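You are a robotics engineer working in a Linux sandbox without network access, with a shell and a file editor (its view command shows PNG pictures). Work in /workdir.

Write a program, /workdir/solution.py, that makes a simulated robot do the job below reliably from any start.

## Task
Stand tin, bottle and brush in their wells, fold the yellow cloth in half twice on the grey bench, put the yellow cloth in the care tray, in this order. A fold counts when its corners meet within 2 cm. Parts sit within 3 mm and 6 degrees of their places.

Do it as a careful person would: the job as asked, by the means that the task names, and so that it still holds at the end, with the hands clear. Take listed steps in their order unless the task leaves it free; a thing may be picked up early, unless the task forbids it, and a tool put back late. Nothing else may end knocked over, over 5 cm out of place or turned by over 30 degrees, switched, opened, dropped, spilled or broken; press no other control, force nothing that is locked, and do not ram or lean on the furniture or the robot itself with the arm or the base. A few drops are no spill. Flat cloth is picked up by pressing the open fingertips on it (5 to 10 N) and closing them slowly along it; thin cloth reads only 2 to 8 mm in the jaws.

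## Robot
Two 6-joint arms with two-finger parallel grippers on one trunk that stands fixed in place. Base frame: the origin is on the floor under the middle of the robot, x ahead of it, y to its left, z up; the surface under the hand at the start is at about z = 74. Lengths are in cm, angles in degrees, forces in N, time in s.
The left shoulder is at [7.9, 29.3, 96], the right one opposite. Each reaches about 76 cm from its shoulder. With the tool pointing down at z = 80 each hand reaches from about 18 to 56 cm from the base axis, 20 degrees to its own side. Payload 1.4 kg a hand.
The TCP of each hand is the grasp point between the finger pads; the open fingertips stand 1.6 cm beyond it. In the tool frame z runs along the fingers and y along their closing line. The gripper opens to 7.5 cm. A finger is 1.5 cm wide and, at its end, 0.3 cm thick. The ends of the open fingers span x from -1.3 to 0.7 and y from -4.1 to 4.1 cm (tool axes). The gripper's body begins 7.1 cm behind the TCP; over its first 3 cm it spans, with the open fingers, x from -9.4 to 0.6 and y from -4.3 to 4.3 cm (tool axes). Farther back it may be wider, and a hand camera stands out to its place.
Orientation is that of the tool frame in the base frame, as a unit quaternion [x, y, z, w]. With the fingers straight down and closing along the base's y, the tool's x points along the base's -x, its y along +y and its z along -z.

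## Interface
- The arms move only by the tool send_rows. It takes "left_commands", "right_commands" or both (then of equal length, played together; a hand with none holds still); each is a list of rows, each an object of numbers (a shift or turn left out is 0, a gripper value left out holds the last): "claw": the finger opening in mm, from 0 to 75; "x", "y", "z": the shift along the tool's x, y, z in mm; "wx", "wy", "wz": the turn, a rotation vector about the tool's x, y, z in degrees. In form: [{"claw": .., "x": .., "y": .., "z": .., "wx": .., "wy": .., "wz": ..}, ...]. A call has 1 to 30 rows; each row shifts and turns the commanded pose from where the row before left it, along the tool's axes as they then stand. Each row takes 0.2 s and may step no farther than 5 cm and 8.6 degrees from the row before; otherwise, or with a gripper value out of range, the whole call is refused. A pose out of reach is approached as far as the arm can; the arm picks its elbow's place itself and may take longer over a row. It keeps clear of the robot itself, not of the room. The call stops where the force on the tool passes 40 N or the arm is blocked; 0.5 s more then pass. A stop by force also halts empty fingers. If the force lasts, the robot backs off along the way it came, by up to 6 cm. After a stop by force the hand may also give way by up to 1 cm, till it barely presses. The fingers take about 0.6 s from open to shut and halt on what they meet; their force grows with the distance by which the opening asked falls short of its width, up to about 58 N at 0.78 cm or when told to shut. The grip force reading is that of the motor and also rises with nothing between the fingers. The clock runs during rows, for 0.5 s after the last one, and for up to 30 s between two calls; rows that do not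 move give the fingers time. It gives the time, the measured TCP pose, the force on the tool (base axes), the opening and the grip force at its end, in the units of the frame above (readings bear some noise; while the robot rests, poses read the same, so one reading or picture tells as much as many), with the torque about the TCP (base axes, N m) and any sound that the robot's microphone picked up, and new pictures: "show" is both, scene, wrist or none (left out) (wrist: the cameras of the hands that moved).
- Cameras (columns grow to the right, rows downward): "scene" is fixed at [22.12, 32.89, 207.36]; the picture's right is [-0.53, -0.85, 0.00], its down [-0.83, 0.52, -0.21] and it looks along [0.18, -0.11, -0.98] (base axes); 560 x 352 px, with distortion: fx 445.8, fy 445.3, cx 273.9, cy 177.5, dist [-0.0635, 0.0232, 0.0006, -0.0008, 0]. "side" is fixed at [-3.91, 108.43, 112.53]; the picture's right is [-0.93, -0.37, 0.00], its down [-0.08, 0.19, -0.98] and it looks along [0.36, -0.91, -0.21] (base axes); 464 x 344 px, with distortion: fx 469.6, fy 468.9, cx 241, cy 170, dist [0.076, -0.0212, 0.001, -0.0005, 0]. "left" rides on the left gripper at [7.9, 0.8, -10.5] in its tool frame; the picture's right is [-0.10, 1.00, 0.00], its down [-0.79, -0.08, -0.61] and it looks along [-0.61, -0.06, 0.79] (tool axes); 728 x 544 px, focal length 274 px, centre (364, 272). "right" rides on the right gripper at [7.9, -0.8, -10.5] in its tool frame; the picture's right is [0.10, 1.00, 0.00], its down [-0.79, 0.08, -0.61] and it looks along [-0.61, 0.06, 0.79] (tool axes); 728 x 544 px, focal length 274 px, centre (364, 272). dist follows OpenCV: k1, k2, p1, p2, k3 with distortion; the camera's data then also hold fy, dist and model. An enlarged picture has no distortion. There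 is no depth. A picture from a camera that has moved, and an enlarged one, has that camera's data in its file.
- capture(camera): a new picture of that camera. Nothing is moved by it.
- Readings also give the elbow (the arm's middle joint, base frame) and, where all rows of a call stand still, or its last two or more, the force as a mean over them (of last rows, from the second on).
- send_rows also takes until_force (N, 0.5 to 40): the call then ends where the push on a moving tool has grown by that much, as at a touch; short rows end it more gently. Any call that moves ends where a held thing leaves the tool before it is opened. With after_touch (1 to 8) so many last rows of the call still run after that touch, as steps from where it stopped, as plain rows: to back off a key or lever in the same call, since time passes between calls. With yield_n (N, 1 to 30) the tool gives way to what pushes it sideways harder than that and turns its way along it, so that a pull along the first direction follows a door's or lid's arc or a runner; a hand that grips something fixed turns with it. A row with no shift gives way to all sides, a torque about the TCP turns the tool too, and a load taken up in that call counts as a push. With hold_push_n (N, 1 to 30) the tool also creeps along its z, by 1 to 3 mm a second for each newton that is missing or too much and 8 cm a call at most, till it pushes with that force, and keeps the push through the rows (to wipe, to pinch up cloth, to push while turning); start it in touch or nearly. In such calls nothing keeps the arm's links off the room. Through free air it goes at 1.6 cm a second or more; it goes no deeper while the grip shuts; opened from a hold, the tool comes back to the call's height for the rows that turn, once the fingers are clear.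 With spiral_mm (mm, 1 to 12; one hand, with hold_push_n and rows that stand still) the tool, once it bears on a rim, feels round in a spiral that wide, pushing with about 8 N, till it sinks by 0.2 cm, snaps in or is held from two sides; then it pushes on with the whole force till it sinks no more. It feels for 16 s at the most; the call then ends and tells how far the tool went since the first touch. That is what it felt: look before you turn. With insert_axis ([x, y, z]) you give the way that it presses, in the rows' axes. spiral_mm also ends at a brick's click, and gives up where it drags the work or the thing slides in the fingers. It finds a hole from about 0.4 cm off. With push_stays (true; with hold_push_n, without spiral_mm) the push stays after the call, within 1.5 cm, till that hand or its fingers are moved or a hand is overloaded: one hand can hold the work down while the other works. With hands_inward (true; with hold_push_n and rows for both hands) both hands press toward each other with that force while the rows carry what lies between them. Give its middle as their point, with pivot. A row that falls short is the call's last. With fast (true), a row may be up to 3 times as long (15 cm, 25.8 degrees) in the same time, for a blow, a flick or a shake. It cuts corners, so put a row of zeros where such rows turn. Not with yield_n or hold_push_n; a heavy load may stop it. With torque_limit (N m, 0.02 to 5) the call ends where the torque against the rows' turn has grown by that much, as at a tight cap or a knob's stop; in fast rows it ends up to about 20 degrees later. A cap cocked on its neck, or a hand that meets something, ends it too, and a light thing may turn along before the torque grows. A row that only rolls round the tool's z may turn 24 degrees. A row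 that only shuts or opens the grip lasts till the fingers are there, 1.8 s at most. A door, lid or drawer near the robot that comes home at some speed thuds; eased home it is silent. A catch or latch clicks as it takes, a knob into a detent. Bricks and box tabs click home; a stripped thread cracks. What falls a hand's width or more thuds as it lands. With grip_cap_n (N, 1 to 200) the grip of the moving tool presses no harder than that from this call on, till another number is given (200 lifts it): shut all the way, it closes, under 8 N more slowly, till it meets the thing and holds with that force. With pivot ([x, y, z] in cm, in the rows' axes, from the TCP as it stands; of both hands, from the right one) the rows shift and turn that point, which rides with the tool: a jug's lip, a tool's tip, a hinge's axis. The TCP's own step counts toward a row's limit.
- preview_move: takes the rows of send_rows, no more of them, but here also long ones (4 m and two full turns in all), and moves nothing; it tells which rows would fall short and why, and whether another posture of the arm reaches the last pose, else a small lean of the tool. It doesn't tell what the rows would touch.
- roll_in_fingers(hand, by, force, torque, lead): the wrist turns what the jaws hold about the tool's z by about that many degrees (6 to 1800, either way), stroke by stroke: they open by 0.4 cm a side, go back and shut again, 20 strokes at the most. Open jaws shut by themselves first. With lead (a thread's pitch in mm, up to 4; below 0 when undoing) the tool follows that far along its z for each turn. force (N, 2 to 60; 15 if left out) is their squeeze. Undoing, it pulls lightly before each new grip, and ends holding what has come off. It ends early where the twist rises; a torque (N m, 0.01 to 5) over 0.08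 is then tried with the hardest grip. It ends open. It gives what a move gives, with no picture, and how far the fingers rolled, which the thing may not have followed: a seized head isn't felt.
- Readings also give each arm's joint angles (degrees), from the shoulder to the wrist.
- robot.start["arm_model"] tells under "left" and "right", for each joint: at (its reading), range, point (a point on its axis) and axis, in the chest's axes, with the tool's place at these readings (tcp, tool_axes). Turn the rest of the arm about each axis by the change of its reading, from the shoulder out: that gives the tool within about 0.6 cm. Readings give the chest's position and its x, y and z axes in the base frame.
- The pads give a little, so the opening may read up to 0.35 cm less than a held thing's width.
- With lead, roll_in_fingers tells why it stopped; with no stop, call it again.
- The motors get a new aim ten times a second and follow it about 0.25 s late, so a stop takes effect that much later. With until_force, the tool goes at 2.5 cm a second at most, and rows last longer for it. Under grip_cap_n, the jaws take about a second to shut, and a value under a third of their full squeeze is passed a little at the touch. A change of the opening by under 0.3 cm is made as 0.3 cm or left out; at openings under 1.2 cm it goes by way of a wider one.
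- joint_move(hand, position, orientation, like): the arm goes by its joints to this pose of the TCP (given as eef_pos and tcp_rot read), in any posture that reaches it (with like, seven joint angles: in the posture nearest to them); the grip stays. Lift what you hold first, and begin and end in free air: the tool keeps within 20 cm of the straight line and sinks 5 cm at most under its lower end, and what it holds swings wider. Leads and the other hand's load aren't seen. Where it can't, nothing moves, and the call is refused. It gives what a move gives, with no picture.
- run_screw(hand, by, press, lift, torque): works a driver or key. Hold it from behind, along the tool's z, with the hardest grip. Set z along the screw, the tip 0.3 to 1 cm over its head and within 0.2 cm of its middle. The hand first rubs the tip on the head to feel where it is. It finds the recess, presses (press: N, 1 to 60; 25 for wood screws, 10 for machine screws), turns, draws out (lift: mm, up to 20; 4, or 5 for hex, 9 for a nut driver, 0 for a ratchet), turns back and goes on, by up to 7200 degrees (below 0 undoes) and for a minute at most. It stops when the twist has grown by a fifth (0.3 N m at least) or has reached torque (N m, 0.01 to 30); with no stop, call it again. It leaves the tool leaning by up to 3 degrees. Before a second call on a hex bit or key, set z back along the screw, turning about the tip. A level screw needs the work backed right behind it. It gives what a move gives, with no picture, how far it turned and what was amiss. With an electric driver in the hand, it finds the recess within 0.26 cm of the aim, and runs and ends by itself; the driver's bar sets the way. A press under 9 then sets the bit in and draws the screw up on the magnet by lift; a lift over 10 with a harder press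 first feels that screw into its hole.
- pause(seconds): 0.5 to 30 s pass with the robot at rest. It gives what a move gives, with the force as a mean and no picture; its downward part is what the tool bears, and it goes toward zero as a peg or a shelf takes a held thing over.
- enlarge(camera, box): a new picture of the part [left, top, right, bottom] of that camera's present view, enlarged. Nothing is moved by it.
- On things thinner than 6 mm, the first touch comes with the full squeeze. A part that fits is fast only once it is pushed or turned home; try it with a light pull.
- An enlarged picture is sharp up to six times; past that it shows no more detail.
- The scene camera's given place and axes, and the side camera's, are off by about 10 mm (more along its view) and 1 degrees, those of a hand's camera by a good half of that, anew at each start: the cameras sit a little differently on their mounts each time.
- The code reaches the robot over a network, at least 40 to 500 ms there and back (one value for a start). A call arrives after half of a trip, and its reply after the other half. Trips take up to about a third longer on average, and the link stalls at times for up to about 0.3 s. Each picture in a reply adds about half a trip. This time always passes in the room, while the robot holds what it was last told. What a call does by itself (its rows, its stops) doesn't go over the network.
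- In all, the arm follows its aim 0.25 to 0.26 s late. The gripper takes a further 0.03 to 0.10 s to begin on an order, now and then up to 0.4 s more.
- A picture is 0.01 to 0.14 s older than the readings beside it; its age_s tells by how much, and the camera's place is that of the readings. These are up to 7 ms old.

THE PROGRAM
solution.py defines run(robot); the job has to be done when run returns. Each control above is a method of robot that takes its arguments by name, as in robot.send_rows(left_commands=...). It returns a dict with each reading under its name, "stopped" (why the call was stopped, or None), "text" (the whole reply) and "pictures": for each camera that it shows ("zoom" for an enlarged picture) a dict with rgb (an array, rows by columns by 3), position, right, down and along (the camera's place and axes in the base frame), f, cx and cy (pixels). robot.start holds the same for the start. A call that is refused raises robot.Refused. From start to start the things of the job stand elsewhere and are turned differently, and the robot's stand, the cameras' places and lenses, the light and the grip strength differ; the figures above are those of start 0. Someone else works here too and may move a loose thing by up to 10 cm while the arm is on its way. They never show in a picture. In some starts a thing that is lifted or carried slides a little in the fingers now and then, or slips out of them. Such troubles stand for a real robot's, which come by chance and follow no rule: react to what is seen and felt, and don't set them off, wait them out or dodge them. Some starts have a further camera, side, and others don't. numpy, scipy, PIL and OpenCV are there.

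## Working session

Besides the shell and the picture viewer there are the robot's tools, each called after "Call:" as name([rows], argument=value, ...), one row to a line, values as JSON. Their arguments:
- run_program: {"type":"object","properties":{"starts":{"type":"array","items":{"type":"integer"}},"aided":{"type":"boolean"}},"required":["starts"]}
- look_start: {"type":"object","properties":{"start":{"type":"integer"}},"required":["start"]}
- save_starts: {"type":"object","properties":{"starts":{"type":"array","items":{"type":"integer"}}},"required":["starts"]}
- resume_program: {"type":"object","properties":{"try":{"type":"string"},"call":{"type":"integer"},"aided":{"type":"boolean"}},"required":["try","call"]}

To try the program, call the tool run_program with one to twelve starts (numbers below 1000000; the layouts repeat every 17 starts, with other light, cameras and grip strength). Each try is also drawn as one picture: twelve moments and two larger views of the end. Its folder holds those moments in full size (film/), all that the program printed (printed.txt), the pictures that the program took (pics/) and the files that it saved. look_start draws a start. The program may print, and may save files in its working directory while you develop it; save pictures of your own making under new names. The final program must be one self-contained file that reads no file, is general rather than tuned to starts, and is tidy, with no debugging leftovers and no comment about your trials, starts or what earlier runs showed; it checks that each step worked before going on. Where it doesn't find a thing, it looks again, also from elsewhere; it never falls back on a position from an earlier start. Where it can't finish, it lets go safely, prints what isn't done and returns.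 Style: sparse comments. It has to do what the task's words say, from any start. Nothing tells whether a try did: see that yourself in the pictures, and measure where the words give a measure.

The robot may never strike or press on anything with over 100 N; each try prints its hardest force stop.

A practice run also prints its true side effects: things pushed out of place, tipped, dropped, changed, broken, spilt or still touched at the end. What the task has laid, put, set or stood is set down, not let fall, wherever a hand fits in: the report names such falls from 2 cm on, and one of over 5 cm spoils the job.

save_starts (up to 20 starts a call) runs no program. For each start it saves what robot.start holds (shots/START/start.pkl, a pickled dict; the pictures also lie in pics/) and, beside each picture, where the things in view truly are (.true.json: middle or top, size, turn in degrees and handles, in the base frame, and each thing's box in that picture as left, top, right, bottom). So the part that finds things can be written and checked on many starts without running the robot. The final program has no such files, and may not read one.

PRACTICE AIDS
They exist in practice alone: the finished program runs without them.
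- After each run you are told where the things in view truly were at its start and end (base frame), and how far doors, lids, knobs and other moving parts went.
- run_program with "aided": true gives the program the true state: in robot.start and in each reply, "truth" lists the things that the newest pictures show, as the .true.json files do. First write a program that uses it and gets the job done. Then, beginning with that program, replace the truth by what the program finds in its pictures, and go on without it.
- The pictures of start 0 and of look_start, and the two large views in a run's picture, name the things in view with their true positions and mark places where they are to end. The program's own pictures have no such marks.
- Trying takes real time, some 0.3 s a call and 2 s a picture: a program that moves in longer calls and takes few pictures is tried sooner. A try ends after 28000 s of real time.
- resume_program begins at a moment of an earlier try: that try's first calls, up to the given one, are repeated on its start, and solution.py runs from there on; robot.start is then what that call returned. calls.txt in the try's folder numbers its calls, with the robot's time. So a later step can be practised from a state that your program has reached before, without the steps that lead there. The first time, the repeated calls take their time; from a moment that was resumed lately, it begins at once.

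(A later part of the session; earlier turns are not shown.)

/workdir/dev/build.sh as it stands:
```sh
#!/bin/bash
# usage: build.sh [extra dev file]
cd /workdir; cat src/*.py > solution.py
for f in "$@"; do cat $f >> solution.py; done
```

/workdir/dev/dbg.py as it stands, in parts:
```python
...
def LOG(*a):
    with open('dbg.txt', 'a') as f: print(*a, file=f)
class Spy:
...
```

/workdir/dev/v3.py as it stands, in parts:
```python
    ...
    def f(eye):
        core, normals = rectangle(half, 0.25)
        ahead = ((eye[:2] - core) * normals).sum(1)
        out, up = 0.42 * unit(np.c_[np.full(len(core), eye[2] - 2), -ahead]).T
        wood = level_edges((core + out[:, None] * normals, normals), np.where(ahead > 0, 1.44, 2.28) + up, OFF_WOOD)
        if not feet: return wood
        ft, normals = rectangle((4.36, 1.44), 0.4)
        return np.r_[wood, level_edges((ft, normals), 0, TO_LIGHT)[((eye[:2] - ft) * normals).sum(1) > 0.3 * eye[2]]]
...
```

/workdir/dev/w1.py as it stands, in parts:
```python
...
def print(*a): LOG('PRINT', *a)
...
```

```bash
cd /workdir && cat src/h_cloth.py src/i_folding.py src/j_job.py
```

```text
# ---------------------------------------------------------------- seeing the cloth and the bench

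def outlines(view, mask, blocked, z):
    """The outlines of a mask's patches on a level, largest first, without their blocked parts."""
    mask = cv2.morphologyEx((mask & (view.hidden == 0)).astype(np.uint8), cv2.MORPH_OPEN, np.ones((3, 3), np.uint8))
    contours = cv2.findContours(mask, cv2.RETR_EXTERNAL, cv2.CHAIN_APPROX_NONE)[0]
    blocked = np.pad((view.hidden | blocked)[1:-1, 1:-1], 1, constant_values=1)
    blocked = cv2.dilate(blocked, np.ones((5, 5), np.uint8))
    patches = []
    for contour in sorted(contours, key=cv2.contourArea, reverse=True)[:5]:
        pixels = contour[blocked[contour[:, 0, 1], contour[:, 0, 0]] == 0, 0]
        points = view.on_level(pixels, z)
        points = points[(apply(inverse(view.pose), points)[:, 2] > 0) & (np.abs(points[:, :2] - (45, 15)) < 55).all(1)]
        if len(points) > 30:
            points[:, 2] = BENCH
            patches.append(points[np.unique(np.rint(points / 0.15), axis=0, return_index=True)[1]])
    return patches


def cloth_patches(view, height=0.15):
    return outlines(view, is_yellow(view.rgb), False, BENCH + height)


def cloth_outline(view, height=0.15):
    return (cloth_patches(view, height) + [np.zeros((0, 3))])[0]


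def fit_side(outline, start, end, width):
    """The straight part of an outline near a line, as a point and a direction, or None."""
    middle, along = (start + end) / 2, unit(end - start)
    across = np.cross(UP, along)
    run, off = (outline - middle) @ along, (outline - middle) @ across
    near = (np.abs(run) < norm(end - start) / 2) & (np.abs(off) < width)
    run, off = run[near], off[near]
    if len(run) < 12:
        return None
    slopes, offsets = np.mgrid[-0.3:0.31:0.02, -width:width:0.1].reshape(2, -1)
    votes = np.maximum(1 - ((off - slopes[:, None] * run - offsets[:, None]) / 0.35) ** 2, 0).sum(1)
    best = (votes * (1 - np.abs(slopes))).argmax()
    close = np.abs(off - slopes[best] * run - offsets[best]) < 0.4
    if close.sum() < 12 or np.ptp(run[close]) < 2:
        return None
    slope, offset = np.polyfit(run[close], off[close], 1)
    return middle + offset * across, unit(along + slope * across)


def crossing(first, second):
    (point, along), (other, way) = first, second
    return point + along * np.cross(other - point, way)[2] / np.cross(along, way)[2]


def bench_edge(view, start, end, width):
    """The bench's edge near a line, as a point and a direction, or None."""
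    cloth = cv2.dilate(is_yellow(view.rgb).astype(np.uint8), np.ones((7, 7), np.uint8))
    patches = outlines(view, (view.rgb.min(-1) > 0.52) | (cloth > 0), cloth, BENCH)
    return fit_side(patches[0], start, end, width) if patches else None


def cloth_corner(view, guess, outward, radius, height=0.15):
    """The cloth's outermost corner near a guess, or None."""
    outline = cloth_outline(view, height)
    near = outline[np.linalg.norm(outline - guess, axis=1) < radius]
    if len(near) < 15:
        return None
    corner = near[(near @ outward).argmax()]
    around = outline[np.linalg.norm(outline - corner, axis=1) < 2.5] - corner
    aside = around @ np.cross(UP, outward)
    return corner if aside.min() < -1 and aside.max() > 1 and (around @ outward).max() < 0.2 else None


class Sheet:
    """A four-sided outline. Its corners are near left, near right, far right and far left, seen along a bearing."""

    def __init__(self, outline, ahead=0.0):
        box = cv2.boxPoints(cv2.minAreaRect(outline[:, :2].astype(np.float32))).astype(float)
        order = np.argsort([(bearing(corner - box.mean(0)) - 90 - ahead) % 360 for corner in box])
        box = np.c_[box, np.full(4, BENCH)][order]
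        sides = [fit_side(outline, start, end, 2.0) or (start, unit(end - start))
                 for start, end in zip(box, np.roll(box, -1, 0))]
        self.corners = a, b, c, d = np.array([crossing(sides[k - 1], sides[k]) for k in range(4)])
        self.middle, self.outline = self.corners.mean(0), outline
        self.length, self.width = norm(b + c - a - d) / 2, norm(c + d - a - b) / 2
        self.right = unit(b + c - a - d)
        self.far = np.cross(UP, self.right)

    def measures(self, length, width, within):
        return abs(self.length - length) < within and abs(self.width - width) < within
# ---------------------------------------------------------------- handling the cloth

AHEAD, LEFT = np.eye(3)[:2]
CLOTH_HELD = 0.09


class Press:
    """Hands that bear on the bench with a steady force."""

    def __init__(self, rig, poses, force):
        self.rig, self.poses, self.force = rig, dict(poses), force
        rig.move({arm: [shifted(pose, 1.3 * UP)] for arm, pose in poses.items()})
        rig.settle(list(poses), 0.15, 0.5, 3)
        rig.move({arm: [shifted(pose, 0.2 * UP)] for arm, pose in poses.items()}, step=0.5, rest=2)
        self.aims = {arm: arm.aim for arm in poses}
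        for _ in range(7):
            if all(abs(force - arm.force[2]) < 1.3 for arm in poses):
                break
            self.adjust(0.0)
            rig.play({arm: [aim] * 3 for arm, aim in self.aims.items()})

    def adjust(self, gain):
        """Corrects the force, and takes out a share of what the fingertips trail behind."""
        for arm, pose in self.poses.items():
            down = np.clip((self.force - arm.force[2]) / 14, -0.3, 0.35)
            # A leaning hand would skid forward as it is pressed down.
            back = -1.6 * down * (arm.force[2] > 2.0) * pose[:3, 2]
            aside = (back + gain * (tip_of(pose) - tip_of(arm.pose))) * [1, 1, 0]
            self.aims[arm] = shifted(self.aims[arm], aside - down * UP)

    def glide(self, shifts, shares, openings=None):
        aims = {arm: [shifted(self.aims[arm], share * shift) for share in shares] for arm, shift in shifts.items()}
        for arm, shift in shifts.items():
            self.aims[arm], self.poses[arm] = aims[arm][-1], shifted(self.poses[arm], shares[-1] * shift)
        self.rig.play(aims, None if openings is None else dict.fromkeys(aims, openings))

    def anchor(self):
        self.poses = {arm: tip_pose(tip_of(arm.pose), pose[:3, :3]) for arm, pose in self.poses.items()}

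    def shut(self, inward):
        """Closes the fingers slowly: the inner ones stay, and the outer ones sweep in."""
        self.anchor()
        openings = np.arange(max(arm.opening for arm in inward) - 0.35, 1.25, -0.35)
        for first in range(0, len(openings), 5):
            part = list(openings[first:first + 5])
            self.adjust(0.7)
            self.glide({arm: 0.175 * (way - abs(self.poses[arm][2, 1]) * UP) for arm, way in inward.items()},
                       range(1, len(part) + 1), openings=part)
        self.adjust(0.7)
        self.rig.play({arm: [aim] * 4 for arm, aim in self.aims.items()}, dict.fromkeys(inward, [0]), grip_cap_n=200)

    def rise(self, height):
        self.anchor()
        self.rig.move({arm: [shifted(pose, height * UP)] for arm, pose in self.poses.items()}, step=0.8)


def hover(rig, poses, height, opening):
    """Brings empty hands above these poses."""
    for arm, pose in poses.items():
        change = change_of(arm.pose[:3, 3], pose @ inverse(arm.pose))
        if norm(change[3:5]) > 12 or norm(change[:3]) > 50:
            if tip_of(arm.pose)[2] < BENCH + 7:
                rig.move({arm: [raised(arm, arm.pose, 9)]})
            rig.jump(arm, raised(arm, pose, max(height, 14)))
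    rig.move({arm: [raised(arm, pose, height)] for arm, pose in poses.items()}, opening=opening)


def look_at(rig, arm, points, yaw=0.0, lowest=14):
    """Looks down on these points from as close by as shows them all."""
    middle, ahead = on_bench(np.mean(points, 0)), np.r_[heading(yaw), 0]
    inward = unit(on_bench(arm.foot) - middle)
    for height, lean, short, back in itertools.product(range(lowest, 30, 3), range(0, 31, 10), (0, 4, 8, 12), range(0, 21, 2)):
        pose = tip_pose(middle + height * UP - back * ahead + short * inward, pointing(yaw, lean))
        right, down, along = apply(inverse(pose @ arm.camera_on_tool), points).T
        if (np.abs(right) < 1.25 * along).all() and (np.abs(down + 0.35 * along) < 0.6 * along).all() and arm.reaches(pose):
            hover(rig, {arm: pose}, height, 0)
            return rig.look(arm)
    raise Unfinished("the %s hand cannot look at the cloth" % arm.name)


def see_sheet(rig, arm, middle, length, width, within=3.0, ahead=0.0):
    """Finds the cloth near a place from above, as a sheet of about this size."""
    for spare in (3, 5, 9):
        corners = np.mgrid[-1:2:2, -1:2:2, 0:1].reshape(3, -1).T * [width / 2 + spare, length / 2 + spare, 0]
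        for outline in cloth_patches(look_at(rig, arm, apply(flat(*middle[:2], ahead), corners), ahead), 0.4)[:1]:
            sheet = Sheet(outline, ahead)
            if sheet.measures(length, width, within):
                return sheet
            middle = sheet.middle
    raise Unfinished("the cloth was not seen lying as it should")


def find_edge(rig, guess, outward, doubt, yaw):
    """A point on the bench's edge near a guess, seen by the left hand from afar and then from close by."""
    along = np.cross(UP, outward)
    for turned, height in ((0, 14), (15, 20), (-15, 17)):
        edge = bench_edge(look_at(rig, rig.left, [guess - doubt * outward, guess + doubt * outward], yaw + turned, height),
                          guess - 14 * along, guess + 14 * along, doubt)
        if edge:
            point = edge[0]
            close = bench_edge(look_at(rig, rig.left, [np.maximum(point, (26, 0, 0))], yaw, 5), point - 10 * along, point + 10 * along, 3.5)
            return (close or edge)[0]
    raise Unfinished("the bench's edge was not found")


def find_cloth(rig):
    """The open cloth, from the scene camera or else from the left hand."""
    for arm in rig.arms:
        park(rig, arm)
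    for attempt in range(3):
        if attempt < 2:
            view = rig.overview(on_bench([48, 22]), 42 + 15 * attempt)
        else:
            view = look_at(rig, rig.left, [on_bench([20, 22]), on_bench([70, 22])])
        for sheet in map(Sheet, cloth_patches(view)):
            if sheet.length > 20 and sheet.measures(sheet.width, sheet.length, 4):
                return sheet
    raise Unfinished("the cloth was not found lying open")


def slide_cloth(rig, sheet, place):
    """Slides the open cloth by its near corners until the middle of its near edge is at this place."""
    starts, ends, poses = {}, {}, {}
    for arm, corner in zip(rig.arms, sheet.corners):
        starts[arm] = corner + 2.5 * (sheet.far + arm.side * sheet.right)
        ends[arm] = place + 2.5 * AHEAD + arm.side * (norm(sheet.corners[0] - sheet.corners[1]) / 2 - 2.3) * LEFT
        farther = max(starts[arm], ends[arm], key=lambda point: norm(point - arm.foot))
        rotation = carried(arm, pointing(arm.toward(starts[arm]), 10), farther)[:3, :3]
        poses[arm] = carried(arm, rotation, starts[arm])
    hover(rig, poses, 3, 0)
    press = Press(rig, poses, 4)
    count = int(max(norm(ends[arm] - starts[arm]) for arm in rig.arms) / 4) + 1
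    for step in range(count + 1):
        press.adjust(0.5)
        press.glide({arm: (ends[arm] - starts[arm]) / count * (step < count) for arm in rig.arms}, (0.25, 0.5, 0.75, 1, 1))
    press.rise(6)


def scoop_pose(arm, edge, inward, yaw, depth, thickness, leans):
    """One fingertip on the bench just outside an edge of the cloth, and the other this deep on the cloth."""
    middle = on_bench(edge, thickness / 2) + (depth - 0.7) / 2 * inward
    tilt = turn(np.degrees(thickness / (depth + 0.7)) * np.cross(inward, UP))
    for lean in leans:
        poses = [tip_pose(middle + height * UP, tilt @ pointing(yaw, lean)) for height in (0, -0.5, 5)]
        if all(arm.reaches(pose, 0.5) for pose in poses):
            return poses[0]
    raise Unfinished("the cloth is out of the %s arm's reach" % arm.name)


def let_cloth_go(rig, inward, opening=4.0):
    """Opens the outer fingers, which lays the held edge out flat, and lifts the hands."""
    openings = [1.3] + list(np.arange(1.8, opening + 0.1, 0.5))
    widths = openings + openings[-1:] * 3
    rig.play({arm: [shifted(arm.aim, -width / 2 * way) for width in widths] for arm, way in inward.items()},
             dict.fromkeys(inward, openings))
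    paths = {}
    for arm, way in inward.items():
        pose = shifted(arm.as_true(arm.goal, arm.errors), -opening / 2 * way)
        arm.goal, paths[arm] = arm.as_read(pose), [raised(arm, shifted(pose, -1.5 * way), 8)]
    rig.move(paths, step=1.0)


# ---------------------------------------------------------------- the first fold

CORNER_INSET, CORNER_DEPTH, HEM, ASIDE, STRETCH = 2.3, 3.7, {"left": 4.0, "right": 2.6}, 0.1, 0.3


def take_corners(rig, corners):
    """Pinches up the cloth's near corners with hands that face each other. Returns their poses, or None."""
    def scoops():
        across = unit(corners[rig.left] - corners[rig.right])
        inward = np.cross(across, UP)
        return inward, {arm: scoop_pose(arm, corner - arm.side * CORNER_INSET * across, inward, bearing(-arm.side * across),
                                        CORNER_DEPTH, 0.12, (10, 15, 20, 25, 30, 35, 5, 0)) for arm, corner in corners.items()}

    inward, poses = scoops()
    hover(rig, poses, 5, CORNER_DEPTH + 0.7)
    for arm in rig.arms:
        outward = unit(arm.side * np.cross(UP, inward) - inward)
        corners[arm] = cloth_corner(rig.look(arm), corners[arm], outward, 5)
        if corners[arm] is None:
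            return None
    inward, poses = scoops()
    press = Press(rig, poses, 7)
    press.shut(dict.fromkeys(rig.arms, inward))
    press.rise(4)
    if min(arm.opening for arm in rig.arms) > CLOTH_HELD:
        return press.poses
    rig.move({arm: [shifted(pose, 1.2 * UP)] for arm, pose in press.poses.items()})
    let_cloth_go(rig, dict.fromkeys(rig.arms, inward))
    return None


def lay_in_two(rig, poses, place, size):
    """Lets the cloth hang, lays its lower half from this place on, and brings the held half back over it."""
    line = tip_of(poses[rig.left]) - tip_of(poses[rig.right])
    span, drop = norm(line[:2]), size - 3.0
    rotations = {arm: turn([0, 0, 90 - bearing(line)]) @ pose[:3, :3] for arm, pose in poses.items()}

    def follow(points, way, path, **options):
        rig.move({arm: [carried(arm, rotations[arm], points[arm] + out * way + height * UP) for out, height in path]
                  for arm in rig.arms}, **options)

    points = {arm: place + arm.side * span / 2 * LEFT for arm in rig.arms}
    rig.move({arm: [raised(arm, shifted(pose, 5 * AHEAD), 15)] for arm, pose in poses.items()}, step=1.5, rest=0)
    follow(points, AHEAD, [(6, 26), (0, drop + 2.5)], step=1.5, rest=6)
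    follow(points, AHEAD, [(2, drop - 0.2), (6.5, drop - 3), (17.5, drop - 13.5)], step=1.2, rest=0)
    corners = {arm: place + arm.side * size / 2 * LEFT for arm in rig.arms}
    way, seen = AHEAD, set()
    for stop, radius in (((10, 10.5), 7), ((5, 6.8), 3)):
        follow(points, way, [stop], step=1.0)
        for arm in rig.arms:
            corner = cloth_corner(rig.look(arm), corners[arm], unit(arm.side * LEFT - AHEAD), radius if arm in seen else 7)
            if corner is not None:
                corners[arm] = corner
                seen.add(arm)
        across, middle = unit(corners[rig.left] - corners[rig.right]), sum(corners.values()) / 2
        way = np.cross(across, UP)
        points = {arm: middle + (arm.side * (span + STRETCH) / 2 + ASIDE) * across + HEM[arm.name] * way for arm in rig.arms}
    if len(seen) < 2 or min(arm.opening for arm in rig.arms) < CLOTH_HELD:
        follow(points, AHEAD, [(15, 11), (drop - 5, 4), (drop - 2.5, 1.8)], step=1.2)
        let_cloth_go(rig, dict.fromkeys(rig.arms, -AHEAD))
        return None
    follow(points, way, [(2.5, 4.3), (0.5, 2.6), (0, 1.8)], step=1.0)
    rig.settle(rig.arms, 0.15, 1.0, 2)
    let_cloth_go(rig, dict.fromkeys(rig.arms, way))
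    return middle + size / 4 * way


def fold_once(rig, place):
    """Folds the open cloth so that its edges meet at this place. Returns the strip."""
    for attempt in range(4):
        sheet = find_cloth(rig)
        for slack in (1, 1.3):
            if norm(sheet.corners[:2].mean(0) - place) > 3 * slack or abs(bearing(sheet.far)) > 5 * slack:
                slide_cloth(rig, sheet, place)
                sheet = find_cloth(rig)
        size = (sheet.length + sheet.width) / 2
        poses = take_corners(rig, dict(zip(rig.arms, sheet.corners)))
        middle = None if poses is None else lay_in_two(rig, poses, place, size)
        if middle is not None:
            park(rig, rig.right)
            return see_sheet(rig, rig.left, middle, size, size / 2)
    raise Unfinished("the cloth could not be folded once")


# ---------------------------------------------------------------- the second fold

END_INSET, END_DEPTH, END_HEM, END_ASIDE, DRAG_HEIGHT = 4.5, 4.2, 2.8, -0.6, 7.0


def take_edge(rig, arm, corner, along, inward, inset, depth, thickness, force):
    """Pinches up all layers of an edge, this far along it from a corner. Returns whether they are held."""
    def scoop():
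        return scoop_pose(arm, corner + inset * along, inward, bearing(along), depth, thickness, range(0, 41, 5))

    hover(rig, {arm: scoop()}, 4, depth + 0.7)
    rig.settle([arm], 0.2, 0.7, 2)
    view = rig.look(arm)
    seen = cloth_corner(view, corner, -unit(inward + along), 3, 0.3)
    corner = corner if seen is None else seen
    point = corner + inset * along
    side = fit_side(cloth_outline(view, 0.3), point - 4 * along, point + 4 * along, 2)
    if side:
        corner = corner + crossing(side, (point, inward)) - point
    elif seen is None:
        return False
    press = Press(rig, {arm: scoop()}, force)
    press.shut({arm: inward})
    press.rise(3)
    if arm.opening < CLOTH_HELD:
        let_cloth_go(rig, {arm: inward})
        return False
    return True


def carry_end(rig, point, way, path, **options):
    """Takes the strip's held end through places that lie so far along a way from a point, and so high."""
    rotation = pointing(bearing(way) + 90)
    rig.move({rig.left: [carried(rig.left, rotation, point + out * way + height * UP) for out, height in path]}, **options)
    if rig.left.opening < CLOTH_HELD:
        raise Unfinished("the cloth slipped out of the left hand")


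def turn_strip_over(rig, strip, edge, corner):
    """Hangs the strip beside the bench and draws it back over the edge, until its free end is at this corner."""
    way, drop = -LEFT, strip.length - END_DEPTH + 0.5
    end = corner + END_INSET * AHEAD + (END_HEM + drop - 4) * way
    # The strip trails askew behind a hand that holds it off its middle.
    brink = crossing((end, way - (strip.width / 2 - END_INSET) / 44 * AHEAD), (edge, AHEAD))
    carry_end(rig, brink, way, [(-3, drop - 6), (-4, drop + 3), (-10, drop + 3), (-10, 12)], step=2.0, rest=2)
    carry_end(rig, brink, way, [(0, 8), (12, DRAG_HEIGHT), (26, DRAG_HEIGHT)], step=1.5, rest=0)
    carry_end(rig, end, way, [(0, DRAG_HEIGHT)], step=1.5, rest=2)


def find_free_end(rig, corner):
    """Brings the held end back toward the free end. Returns that end's near corner and the way from it, or None."""
    way = -LEFT
    for stop, radius in (((15, 11.5), 10), ((8, 9.5), 5), ((4, 6.3), 3)):
        along = np.cross(UP, way)
        carry_end(rig, corner + END_INSET * along + END_HEM * way, way, [stop], step=1.2)
        view = rig.look(rig.left)
        seen = cloth_corner(view, corner, -unit(way + along), radius, 0.3)
        if seen is not None:
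            corner = seen
            side = fit_side(cloth_outline(view, 0.3), corner + 0.5 * along, corner + 14 * along, 2.5)
            way = np.cross(side[1], UP) if side and radius > 3 else way
    return None if seen is None else (corner, way)


def lay_in_four(rig, strip, edge, place):
    """Lays the held end of the strip on its free end, near this place. Returns the stack's middle and the way to its crease."""
    arm = rig.left
    for attempt in range(3):
        carry_end(rig, on_bench(tip_of(arm.pose)), -LEFT, [(0, 7)], step=1.2, rest=0)
        turn_strip_over(rig, strip, edge, place)
        free_end = find_free_end(rig, place)
        if free_end:
            break
    else:
        raise Unfinished("the strip's free end would not lie flat")
    corner, way = free_end
    along = np.cross(UP, way)
    carry_end(rig, corner + (END_INSET + END_ASIDE) * along + END_HEM * way, way, [(2.2, 4.5), (0.5, 2.9), (0, 2.1)], step=1.0)
    rig.settle([arm], 0.15, 1.0, 2)
    let_cloth_go(rig, {arm: way}, 4.5)
    return corner + strip.width / 2 * (way + along), way


def fold_again(rig, strip, place):
    """Folds the strip so that the cloth's corners meet near this place. Returns the stack."""
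    edge = find_edge(rig, on_bench([strip.middle[0], 52]), LEFT, 14, 0)
    for attempt in range(4):
        if take_edge(rig, rig.left, strip.corners[0], strip.far, strip.right, END_INSET, END_DEPTH, 0.35, 12):
            middle, way = lay_in_four(rig, strip, edge, place)
            return see_sheet(rig, rig.left, middle, strip.width, strip.width, ahead=bearing(way) + 90)
        strip = see_sheet(rig, rig.left, strip.middle, strip.length, strip.width)
    raise Unfinished("the strip's end could not be picked up")


# ---------------------------------------------------------------- laying the cloth in the tray

CREASE_DEPTH, TOW_HEIGHT = 3.4, 5.0


def lay_in_tray(rig, stack):
    """Tows the stack by its crease over the tray's rim, and lays it down in the bay."""
    arm = rig.right
    park(rig, rig.left)
    for attempt in range(3):
        stack = see_sheet(rig, arm, stack.middle, stack.length, stack.width, ahead=bearing(stack.far))
        if take_edge(rig, arm, stack.corners[1], stack.far, -stack.right, stack.width / 2, CREASE_DEPTH, 1.0, 9):
            break
    else:
        raise Unfinished("the folded cloth could not be picked up")
    way = -rig.tray[:3, 1]
    rotation = turn([0, 0, bearing(way) - bearing(stack.right)]) @ arm.pose[:3, :3]
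    end = apply(rig.tray, [CLOTH_BAY[0] + 0.7, CLOTH_BAY[1], TRAY_FLOOR]) + (stack.length / 2 - 1.8) * way
    rig.move({arm: [raised(arm, shifted(arm.pose, stack.right), TOW_HEIGHT + 0.5)]}, step=1.2, rest=0)
    path = [(15, TOW_HEIGHT), (4, TOW_HEIGHT), (1.5, 3.5), (0, 1.8)]
    rig.move({arm: [carried(arm, rotation, end - back * way + height * UP) for back, height in path]}, step=1.2)
    rig.settle([arm], 0.2, 1.0, 2)
    rig.grip([arm], [1.5, 3, 4, 4])
    rig.move({arm: [raised(arm, shifted(arm.pose, 0.5 * way), 14)]}, step=1.2)


def is_in_tray(rig):
    middle = apply(rig.tray, np.r_[CLOTH_BAY, 0])
    view = look_at(rig, rig.right, apply(flat(*middle[:2]), np.mgrid[-11:12:22, -11:12:22, 0:1].reshape(3, -1).T))
    tray = tray_in(rig, view)
    outline = apply(inverse(rig.tray if tray is None else tray), cloth_outline(view, 1.2))
    return len(outline) > 100 and (np.abs(outline[:, :2] - CLOTH_BAY) < 11).all()


def folding_corner(rig):
    """The near right corner of the free part of the bench, between the robot and the tray."""
    near = find_edge(rig, on_bench([27, 22]), -AHEAD, 12, -70)[0]
    rim = apply(rig.tray, rectangle(TRAY_HALF, 2)[0] @ np.eye(3)[:2])[:, 1].max()
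    return on_bench([max(near + 5, 30), max(rim + 4, -3)])
# ---------------------------------------------------------------- the job

STEPS = ["stand the tin in its well", "stand the bottle in its well", "stand the brush in its well",
         "fold the cloth once", "fold the cloth a second time", "put the cloth in the tray"]


def work(rig):
    """Does the steps in their order, and yields after each."""
    locate_tray(rig)
    park(rig, rig.left)
    survey(rig, rig.right)
    parts = make_parts()
    for part in parts:
        stand_in_well(rig, part, parts)
        yield
    go_above(rig, rig.right, rig.right.pose)
    park(rig, rig.right)
    survey(rig, rig.left)
    corner = folding_corner(rig)
    strip = fold_once(rig, corner + 15 * LEFT)
    yield
    stack = fold_again(rig, strip, corner + 16.5 * LEFT)
    yield
    lay_in_tray(rig, stack)
    if not is_in_tray(rig):
        raise Unfinished("the cloth does not lie within the tray")
    yield


def withdraw(rig):
    """Sets down whatever a hand still holds, and takes the hands clear."""
    for arm in rig.arms:
        if arm.squeezing and arm.opening > CLOTH_HELD:
            point = on_bench(tip_of(arm.pose))
            point[1] = min(point[1], 30)
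            height = tip_of(arm.pose)[2] - BENCH
            rig.move({arm: [carried(arm, arm.pose[:3, :3], point + z * UP) for z in (height, 1.2)]}, step=0.5, until_force=8)
            rig.grip([arm], [arm.opening + 1.5] * 4)
        if tip_of(arm.pose)[2] < BENCH + SAFE_HEIGHT:
            rig.move({arm: [raised(arm, arm.pose, SAFE_HEIGHT + 2)]}, step=1.2)
        park(rig, arm)


def run(robot):
    rig, done = Rig(robot), 0
    try:
        for _ in work(rig):
            done += 1
    except (Unfinished, robot.Refused) as reason:
        print("Not done: %s (%s)." % (", ".join(STEPS[done:]), reason))
    else:
        print("All steps are done.")
    try:
        withdraw(rig)
    except (Unfinished, robot.Refused) as reason:
        print("The hands could not be taken clear (%s)." % reason)
```

```bash
cd /workdir && python3 - <<'E'
s=open('dev/dbg.py').read()
s=s.replace("with open('dbg.txt', 'a') as f: print(*a, file=f)","with open('dbg.txt', 'a') as f: f.write(' '.join(map(str, a)) + '\\n')")
open('dev/dbg.py','w').write(s)
E
dev/build.sh dev/dbg.py dev/w1.py && python3 -c "
import solution as s
s.print('x'); print(open('dbg.txt').read())
"; rm -f dbg.txt; python3 -m pyflakes solution.py 2>&1 | head; nproc
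```

```text
PRINT x

python3.13: No module named pyflakes
2
```

Call:
run_program(starts=[51,52,53,54,57,60,61,63,64,65,66,67], aided=true)

```text
start 51: the program ran to its end; ended at 575 s after 398 calls; force stops 0; side effects: none; picture: runs/045_start51/film.png
truly, at the start (base frame, cm): green wax tin middle [28.4, 0.7, 75.2], turned -108.0 degrees; wooden polishing brush middle [29.3, -17.4, 75.4], turned 47.0 degrees; leather cream bottle middle [30.2, -25.4, 77.4], turned -87.0 degrees; yellow cloth middle [41.6, 27.6, 74.1], its own corners [[28.5, 45.5, 74.1], [23.9, 15.6, 74.1], [53.9, 10.4, 74.1], [58.4, 40.3, 74.1]], 100% lying open; grey bench top [63.8, 0.3, 74.0], turned -90.0 degrees; care tray top [47.5, -7.0, 74.6], turned -90.0 degrees; wooden care tray middle [47.5, -14.2, 75.2], turned -90.0 degrees
truly, at the end (base frame, cm): green wax tin middle [49.1, -25.4, 75.8], turned -156.0 degrees; wooden polishing brush middle [40.2, -20.3, 76.0], turned 78.0 degrees; leather cream bottle middle [38.9, -26.8, 78.0], turned -73.0 degrees; yellow cloth middle [46.9, -8.4, 75.1], its own corners [[40.3, 0.2, 74.7], [41.4, -0.4, 74.7], [41.9, -0.1, 74.9], [41.7, 0.3, 75.0]], 27% lying open; grey bench top [63.8, 0.3, 74.0], turned -90.0 degrees; care tray top [47.3, -6.9, 74.6], turned -102.0 degrees; glue brush middle [4.2, 80.6, 76.3], turned -170.0 degrees; wooden care tray middle [45.8, -13.9, 75.2], turned -102.0 degrees

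start 52: the program ran to its end; ended at 414 s after 293 calls; force stops 0; side effects: none; picture: runs/045_start52/film.png
truly, at the start (base frame, cm): green wax tin middle [38.7, -9.0, 75.2], turned -86.0 degrees; wooden polishing brush middle [40.3, -30.0, 75.4], turned 2.0 degrees; leather cream bottle middle [38.3, -39.3, 77.4], turned -66.0 degrees; yellow cloth middle [53.2, 15.3, 74.1], its own corners [[37.3, 30.7, 74.1], [37.8, 0.5, 74.1], [68.2, 0.4, 74.1], [67.6, 30.7, 74.1]], 100% lying open; grey bench top [73.7, -9.7, 74.0], turned -90.0 degrees; care tray top [57.5, -17.0, 74.6], turned -90.0 degrees
truly, at the end (base frame, cm): green wax tin middle [63.1, -34.7, 75.8], turned -125.0 degrees; wooden polishing brush middle [53.6, -31.5, 76.0], turned 90.0 degrees; leather cream bottle middle [53.6, -38.3, 78.0], turned -62.0 degrees; yellow cloth middle [59.5, -17.4, 75.1], its own corners [[51.5, -11.0, 74.7], [55.0, -9.5, 74.7], [53.3, -8.9, 74.7], [52.0, -10.1, 74.7]], 29% lying open; grey bench top [73.7, -9.7, 74.0], turned -90.0 degrees; care tray top [57.5, -17.0, 74.6], turned -90.0 degrees; wooden care tray middle [57.5, -24.2, 75.2], turned -90.0 degrees

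start 53: the program ran to its end; ended at 455 s after 347 calls; force stops 0; side effects: none; picture: runs/045_start53/film.png
truly, at the start (base frame, cm): green wax tin middle [35.9, -5.9, 75.2], turned -87.0 degrees; wooden polishing brush middle [34.9, -18.1, 75.4], turned 150.0 degrees; leather cream bottle middle [33.8, -34.1, 77.4], turned -108.0 degrees; yellow cloth middle [53.1, 21.5, 74.1], its own corners [[38.0, 37.8, 74.1], [36.9, 7.5, 74.1], [67.3, 5.8, 74.1], [68.4, 36.1, 74.1]], 100% lying open; grey bench top [68.7, -4.7, 74.0], turned -90.0 degrees; care tray top [52.5, -12.0, 74.6], turned -90.0 degrees; wooden care tray middle [52.5, -19.2, 75.2], turned -90.0 degrees
truly, at the end (base frame, cm): green wax tin middle [58.1, -29.7, 75.8], turned -128.0 degrees; wooden polishing brush middle [48.3, -26.8, 76.0], turned 90.0 degrees; leather cream bottle middle [48.4, -33.2, 78.0], turned -98.0 degrees; yellow cloth middle [53.2, -12.6, 75.2], its own corners [[44.3, -6.2, 74.7], [48.8, -4.8, 74.7], [47.2, -4.4, 74.7], [45.8, -5.6, 74.7]], 29% lying open; grey bench top [68.7, -4.7, 74.0], turned -90.0 degrees; care tray top [52.5, -12.0, 74.6], turned -90.0 degrees; wooden care tray middle [52.5, -19.2, 75.2], turned -90.0 degrees

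start 54: the program ran to its end; ended at 492 s after 365 calls; force stops 0; side effects: none; picture: runs/045_start54/film.png
truly, at the start (base frame, cm): green wax tin middle [37.1, -15.5, 75.2], turned -101.0 degrees; wooden polishing brush middle [39.1, -28.6, 75.4], turned -126.0 degrees; leather cream bottle middle [42.6, -36.1, 77.4], turned -73.0 degrees; yellow cloth middle [54.0, 18.8, 74.1], its own corners [[37.0, 33.1, 74.1], [39.7, 2.9, 74.1], [70.0, 5.0, 74.1], [67.3, 35.2, 74.1]], 100% lying open; grey bench top [73.7, -9.7, 74.0], turned -90.0 degrees; care tray top [57.5, -17.0, 74.6], turned -90.0 degrees
truly, at the end (base frame, cm): green wax tin middle [63.1, -34.7, 75.8], turned -132.0 degrees; wooden polishing brush middle [53.5, -31.6, 76.0], turned -90.0 degrees; leather cream bottle middle [53.4, -38.3, 78.0], turned -74.0 degrees; yellow cloth middle [57.8, -17.1, 75.1], its own corners [[49.6, -10.3, 74.8], [52.1, -8.4, 74.7], [53.0, -8.2, 75.0], [51.9, -9.5, 75.1]], 29% lying open; grey bench top [73.7, -9.7, 74.0], turned -90.0 degrees; care tray top [57.5, -17.0, 74.6], turned -90.0 degrees; glue brush middle [14.2, 70.6, 76.3], turned -170.0 degrees; white charger middle [27.7, 81.8, 86.6], turned -90.0 degrees; crusted glue pot middle [-8.1, 79.6, 81.3], turned 180.0 degrees; glue-caked board middle [-8.3, 79.6, 77.0], turned -179.0 degrees; wooden care tray middle [57.5, -24.2, 75.2], turned -90.0 degrees

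start 57: the program ran to its end; ended at 427 s after 307 calls; force stops 0; side effects: none; picture: runs/045_start57/film.png
truly, at the start (base frame, cm): green wax tin middle [35.3, -5.2, 75.2], turned -113.0 degrees; wooden polishing brush middle [34.1, -18.5, 75.4], turned -114.0 degrees; leather cream bottle middle [36.0, -28.0, 77.4], turned -86.0 degrees; yellow cloth middle [53.0, 25.0, 74.1], its own corners [[33.6, 35.8, 74.1], [42.0, 6.7, 74.1], [71.3, 14.5, 74.1], [63.0, 43.6, 74.1]], 100% lying open; grey bench top [68.8, 0.3, 74.0], turned -90.0 degrees; care tray top [52.5, -7.0, 74.6], turned -90.0 degrees; wooden care tray middle [52.5, -14.2, 75.2], turned -90.0 degrees
truly, at the end (base frame, cm): green wax tin middle [62.2, -41.2, 75.8], turned -155.0 degrees; wooden polishing brush middle [52.7, -37.8, 76.0], turned -91.0 degrees; leather cream bottle middle [52.6, -44.5, 78.0], turned -88.0 degrees; yellow cloth middle [51.6, -7.0, 74.8], its own corners [[43.4, -0.8, 74.1], [45.1, 0.4, 74.3], [45.9, 0.8, 74.3], [44.9, 0.0, 74.5]], 25% lying open; grey bench top [68.8, 0.3, 74.0], turned -90.0 degrees; care tray top [57.1, -23.4, 74.6], turned -91.0 degrees; glue brush middle [9.2, 80.6, 76.3], turned -170.0 degrees; wooden care tray middle [56.9, -30.6, 75.2], turned -91.0 degrees

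start 60: the program ran to its end; ended at 396 s after 294 calls; force stops 0; side effects: none; picture: runs/045_start60/film.png
truly, at the start (base frame, cm): green wax tin middle [27.9, -16.7, 75.2], turned -108.0 degrees; wooden polishing brush middle [30.3, -30.4, 75.4], turned 147.0 degrees; leather cream bottle middle [28.3, -40.7, 77.4], turned -88.0 degrees; yellow cloth middle [46.8, 11.5, 74.1], its own corners [[34.2, 29.8, 74.1], [28.7, 0.1, 74.1], [58.5, -6.1, 74.1], [64.0, 23.7, 74.1]], 100% lying open; grey bench top [63.8, -14.7, 74.0], turned -90.0 degrees; care tray top [47.5, -22.0, 74.6], turned -90.0 degrees; wooden care tray middle [47.5, -29.2, 75.2], turned -90.0 degrees
truly, at the end (base frame, cm): green wax tin middle [53.1, -39.6, 75.8], turned -158.0 degrees; wooden polishing brush middle [43.4, -36.6, 76.0], turned 90.0 degrees; leather cream bottle middle [43.4, -43.3, 78.0], turned -89.0 degrees; yellow cloth middle [47.4, -22.1, 75.1], its own corners [[38.9, -16.3, 74.7], [41.5, -14.6, 74.7], [40.0, -14.7, 74.7], [39.9, -15.9, 74.9]], 27% lying open; grey bench top [63.8, -14.7, 74.0], turned -90.0 degrees; care tray top [47.5, -22.0, 74.6], turned -90.0 degrees; glue brush middle [4.2, 65.6, 76.3], turned -170.0 degrees; wooden care tray middle [47.5, -29.2, 75.2], turned -90.0 degrees

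start 61: the program ran to its end; ended at 489 s after 330 calls; force stops 0; side effects: none; picture: runs/045_start61/film.png
truly, at the start (base frame, cm): green wax tin middle [32.2, -11.1, 75.2], turned -94.0 degrees; wooden polishing brush middle [33.9, -24.1, 75.4], turned 65.0 degrees; leather cream bottle middle [33.9, -32.2, 77.4], turned -118.0 degrees; yellow cloth middle [47.7, 21.5, 74.1], its own corners [[38.1, 41.4, 74.1], [28.2, 12.8, 74.1], [56.7, 2.4, 74.1], [66.6, 31.0, 74.1]], 100% lying open; grey bench top [68.7, -4.7, 74.0], turned -90.0 degrees; care tray top [52.5, -12.0, 74.6], turned -90.0 degrees; wooden care tray middle [52.5, -19.2, 75.2], turned -90.0 degrees
truly, at the end (base frame, cm): green wax tin middle [58.1, -29.7, 75.8], turned -129.0 degrees; wooden polishing brush middle [48.4, -26.7, 76.0], turned 90.0 degrees; leather cream bottle middle [48.5, -33.3, 78.0], turned -119.0 degrees; yellow cloth middle [52.2, -12.3, 75.1], its own corners [[42.8, -6.6, 74.7], [46.0, -4.4, 74.7], [46.6, -4.1, 75.0], [45.2, -5.6, 74.9]], 29% lying open; grey bench top [68.7, -4.7, 74.0], turned -90.0 degrees; care tray top [52.5, -12.0, 74.6], turned -90.0 degrees; glue brush middle [9.2, 75.6, 76.3], turned -170.0 degrees; white charger middle [22.7, 86.8, 86.6], turned -90.0 degrees; wooden care tray middle [52.5, -19.2, 75.2], turned -90.0 degrees
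truly, parts that move: brown mailer right front ear turns from 90 (shut) to 0 (open) degrees: -0 at the start, -0 to -0 on the way, -0 at the end; brown mailer front wall turns from 90 (shut) to 0 (open) degrees: 0 at the start, 0 to 0 on the way, 0 at the end

start 63: the program ran to its end; ended at 519 s after 348 calls; force stops 0; side effects: none; picture: runs/045_start63/film.png
truly, at the start (base frame, cm): green wax tin middle [28.6, -11.1, 75.2], turned -91.0 degrees; wooden polishing brush middle [27.0, -20.4, 75.4], turned -164.0 degrees; leather cream bottle middle [27.4, -34.0, 77.4], turned -68.0 degrees; yellow cloth middle [40.5, 13.2, 74.1], its own corners [[24.7, 28.8, 74.1], [25.0, -1.5, 74.1], [55.3, -1.8, 74.1], [55.1, 28.5, 74.1]], 100% lying open; grey bench top [63.7, -9.7, 74.0], turned -90.0 degrees; care tray top [47.5, -17.0, 74.6], turned -90.0 degrees; wooden care tray middle [47.5, -24.2, 75.2], turned -90.0 degrees
truly, at the end (base frame, cm): green wax tin middle [53.1, -34.7, 75.8], turned -118.0 degrees; wooden polishing brush middle [43.4, -31.4, 76.0], turned 90.0 degrees; leather cream bottle middle [43.5, -38.2, 78.0], turned -66.0 degrees; yellow cloth middle [48.6, -18.0, 75.2], its own corners [[40.7, -10.4, 74.7], [42.5, -10.3, 74.7], [42.9, -10.6, 74.9], [43.0, -10.1, 75.0]], 26% lying open; grey bench top [63.7, -9.7, 74.0], turned -90.0 degrees; care tray top [47.5, -17.0, 74.6], turned -90.0 degrees; glue brush middle [4.2, 70.6, 76.3], turned -170.0 degrees; white charger middle [17.7, 81.8, 86.6], turned -90.0 degrees; wooden care tray middle [47.5, -24.2, 75.2], turned -90.0 degrees

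start 64: the program ran to its end; ended at 482 s after 324 calls; force stops 0; side effects: none; picture: runs/045_start64/film.png
truly, at the start (base frame, cm): green wax tin middle [22.8, -9.5, 75.2], turned -77.0 degrees; wooden polishing brush middle [25.7, -21.7, 75.4], turned -22.0 degrees; leather cream bottle middle [27.9, -33.0, 77.4], turned -72.0 degrees; yellow cloth middle [41.5, 23.7, 74.1], its own corners [[33.1, 44.2, 74.1], [21.5, 16.2, 74.1], [49.3, 4.1, 74.1], [60.9, 31.9, 74.1]], 100% lying open; grey bench top [58.7, -4.7, 74.0], turned -90.0 degrees; care tray top [42.5, -12.0, 74.6], turned -90.0 degrees; wooden care tray middle [42.5, -19.2, 75.2], turned -90.0 degrees
truly, at the end (base frame, cm): green wax tin middle [48.1, -29.7, 75.8], turned -129.0 degrees; wooden polishing brush middle [38.4, -26.7, 76.0], turned -90.0 degrees; leather cream bottle middle [38.4, -33.2, 78.0], turned -72.0 degrees; yellow cloth middle [43.4, -12.6, 75.1], its own corners [[34.0, -6.5, 74.7], [37.0, -5.1, 74.7], [37.8, -4.6, 74.9], [36.2, -5.6, 74.7]], 29% lying open; grey bench top [58.7, -4.7, 74.0], turned -90.0 degrees; care tray top [42.5, -12.0, 74.6], turned -90.0 degrees; glue brush middle [-0.8, 75.6, 76.3], turned -170.0 degrees; wooden care tray middle [42.5, -19.2, 75.2], turned -90.0 degrees; white charger middle [12.7, 86.8, 86.6], turned -90.0 degrees

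start 65: the program ran to its end; ended at 370 s after 265 calls; force stops 0; side effects: none; picture: runs/045_start65/film.png
truly, at the start (base frame, cm): green wax tin middle [34.4, -5.9, 75.2], turned -117.0 degrees; wooden polishing brush middle [36.1, -17.8, 75.4], turned -19.0 degrees; leather cream bottle middle [37.7, -32.2, 77.4], turned -96.0 degrees; yellow cloth middle [48.2, 19.6, 74.1], its own corners [[31.8, 34.5, 74.1], [33.3, 4.3, 74.1], [63.7, 5.2, 74.1], [62.1, 35.5, 74.1]], 100% lying open; grey bench top [68.7, -4.7, 74.0], turned -90.0 degrees; care tray top [52.5, -12.0, 74.6], turned -90.0 degrees; wooden care tray middle [52.5, -19.2, 75.2], turned -90.0 degrees
truly, at the end (base frame, cm): green wax tin middle [58.1, -29.8, 75.8], turned -158.0 degrees; wooden polishing brush middle [48.4, -26.6, 76.0], turned -90.0 degrees; leather cream bottle middle [48.4, -33.2, 78.0], turned -97.0 degrees; yellow cloth middle [52.8, -12.5, 75.1], its own corners [[42.8, -7.5, 74.7], [46.9, -4.6, 74.8], [47.4, -4.2, 74.9], [45.0, -6.2, 74.7]], 30% lying open; grey bench top [68.7, -4.7, 74.0], turned -90.0 degrees; care tray top [52.5, -12.0, 74.6], turned -90.0 degrees; glue brush middle [9.2, 75.6, 76.3], turned -170.0 degrees; white charger middle [22.7, 86.8, 86.6], turned -90.0 degrees; wooden care tray middle [52.5, -19.2, 75.2], turned -90.0 degrees

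start 66: the program ran to its end; ended at 441 s after 326 calls; force stops 0; side effects: none; picture: runs/045_start66/film.png
truly, at the start (base frame, cm): green wax tin middle [32.6, -10.8, 75.2], turned -93.0 degrees; wooden polishing brush middle [34.5, -19.2, 75.4], turned -69.0 degrees; leather cream bottle middle [37.6, -32.3, 77.4], turned -64.0 degrees; yellow cloth middle [47.9, 20.5, 74.1], its own corners [[33.9, 37.7, 74.1], [30.8, 7.7, 74.1], [60.9, 3.9, 74.1], [64.1, 34.0, 74.1]], 100% lying open; grey bench top [68.7, -4.7, 74.0], turned -90.0 degrees; care tray top [52.5, -12.0, 74.6], turned -90.0 degrees; wooden care tray middle [52.5, -19.2, 75.2], turned -90.0 degrees
truly, at the end (base frame, cm): green wax tin middle [58.1, -29.8, 75.8], turned -130.0 degrees; wooden polishing brush middle [48.6, -26.7, 76.0], turned -90.0 degrees; leather cream bottle middle [48.5, -33.3, 78.0], turned -64.0 degrees; yellow cloth middle [53.3, -12.7, 75.1], its own corners [[45.1, -5.4, 74.8], [47.3, -4.8, 74.7], [47.9, -4.7, 74.9], [46.7, -5.2, 74.9]], 28% lying open; grey bench top [68.7, -4.7, 74.0], turned -90.0 degrees; care tray top [52.5, -12.0, 74.6], turned -90.0 degrees; wooden care tray middle [52.5, -19.2, 75.2], turned -90.0 degrees
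truly, parts that move: brown mailer right front ear turns from 90 (shut) to 0 (open) degrees: -0 at the start, -0 to -0 on the way, -0 at the end; brown mailer front wall turns from 90 (shut) to 0 (open) degrees: 0 at the start, 0 to 0 on the way, 0 at the end; brown mailer left front ear turns from 90 (shut) to 0 (open) degrees: -0 at the start, -0 to -0 on the way, -0 at the end

start 67: the program ran to its end; ended at 507 s after 304 calls; force stops 0; side effects: none; picture: runs/045_start67/film.png
truly, at the start (base frame, cm): green wax tin middle [40.1, -14.1, 75.2], turned -82.0 degrees; wooden polishing brush middle [39.8, -29.2, 75.4], turned -110.0 degrees; leather cream bottle middle [41.8, -39.3, 77.4], turned -67.0 degrees; yellow cloth middle [57.4, 11.6, 74.1], its own corners [[41.8, 27.4, 74.1], [41.7, -2.9, 74.1], [72.0, -3.6, 74.1], [72.2, 26.6, 74.1]], 100% lying open; grey bench top [73.7, -14.7, 74.0], turned -90.0 degrees; care tray top [57.5, -22.0, 74.6], turned -90.0 degrees; wooden care tray middle [57.5, -29.2, 75.2], turned -90.0 degrees
truly, at the end (base frame, cm): green wax tin middle [63.1, -39.8, 75.8], turned -112.0 degrees; wooden polishing brush middle [53.6, -36.6, 76.0], turned -90.0 degrees; leather cream bottle middle [53.6, -43.3, 78.0], turned -66.0 degrees; yellow cloth middle [58.2, -22.7, 75.1], its own corners [[50.4, -15.7, 74.7], [52.2, -14.5, 74.7], [52.2, -14.4, 74.9], [51.7, -15.5, 75.0]], 28% lying open; grey bench top [73.7, -14.7, 74.0], turned -90.0 degrees; care tray top [57.5, -22.0, 74.6], turned -90.0 degrees; wooden care tray middle [57.5, -29.2, 75.2], turned -90.0 degrees
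```

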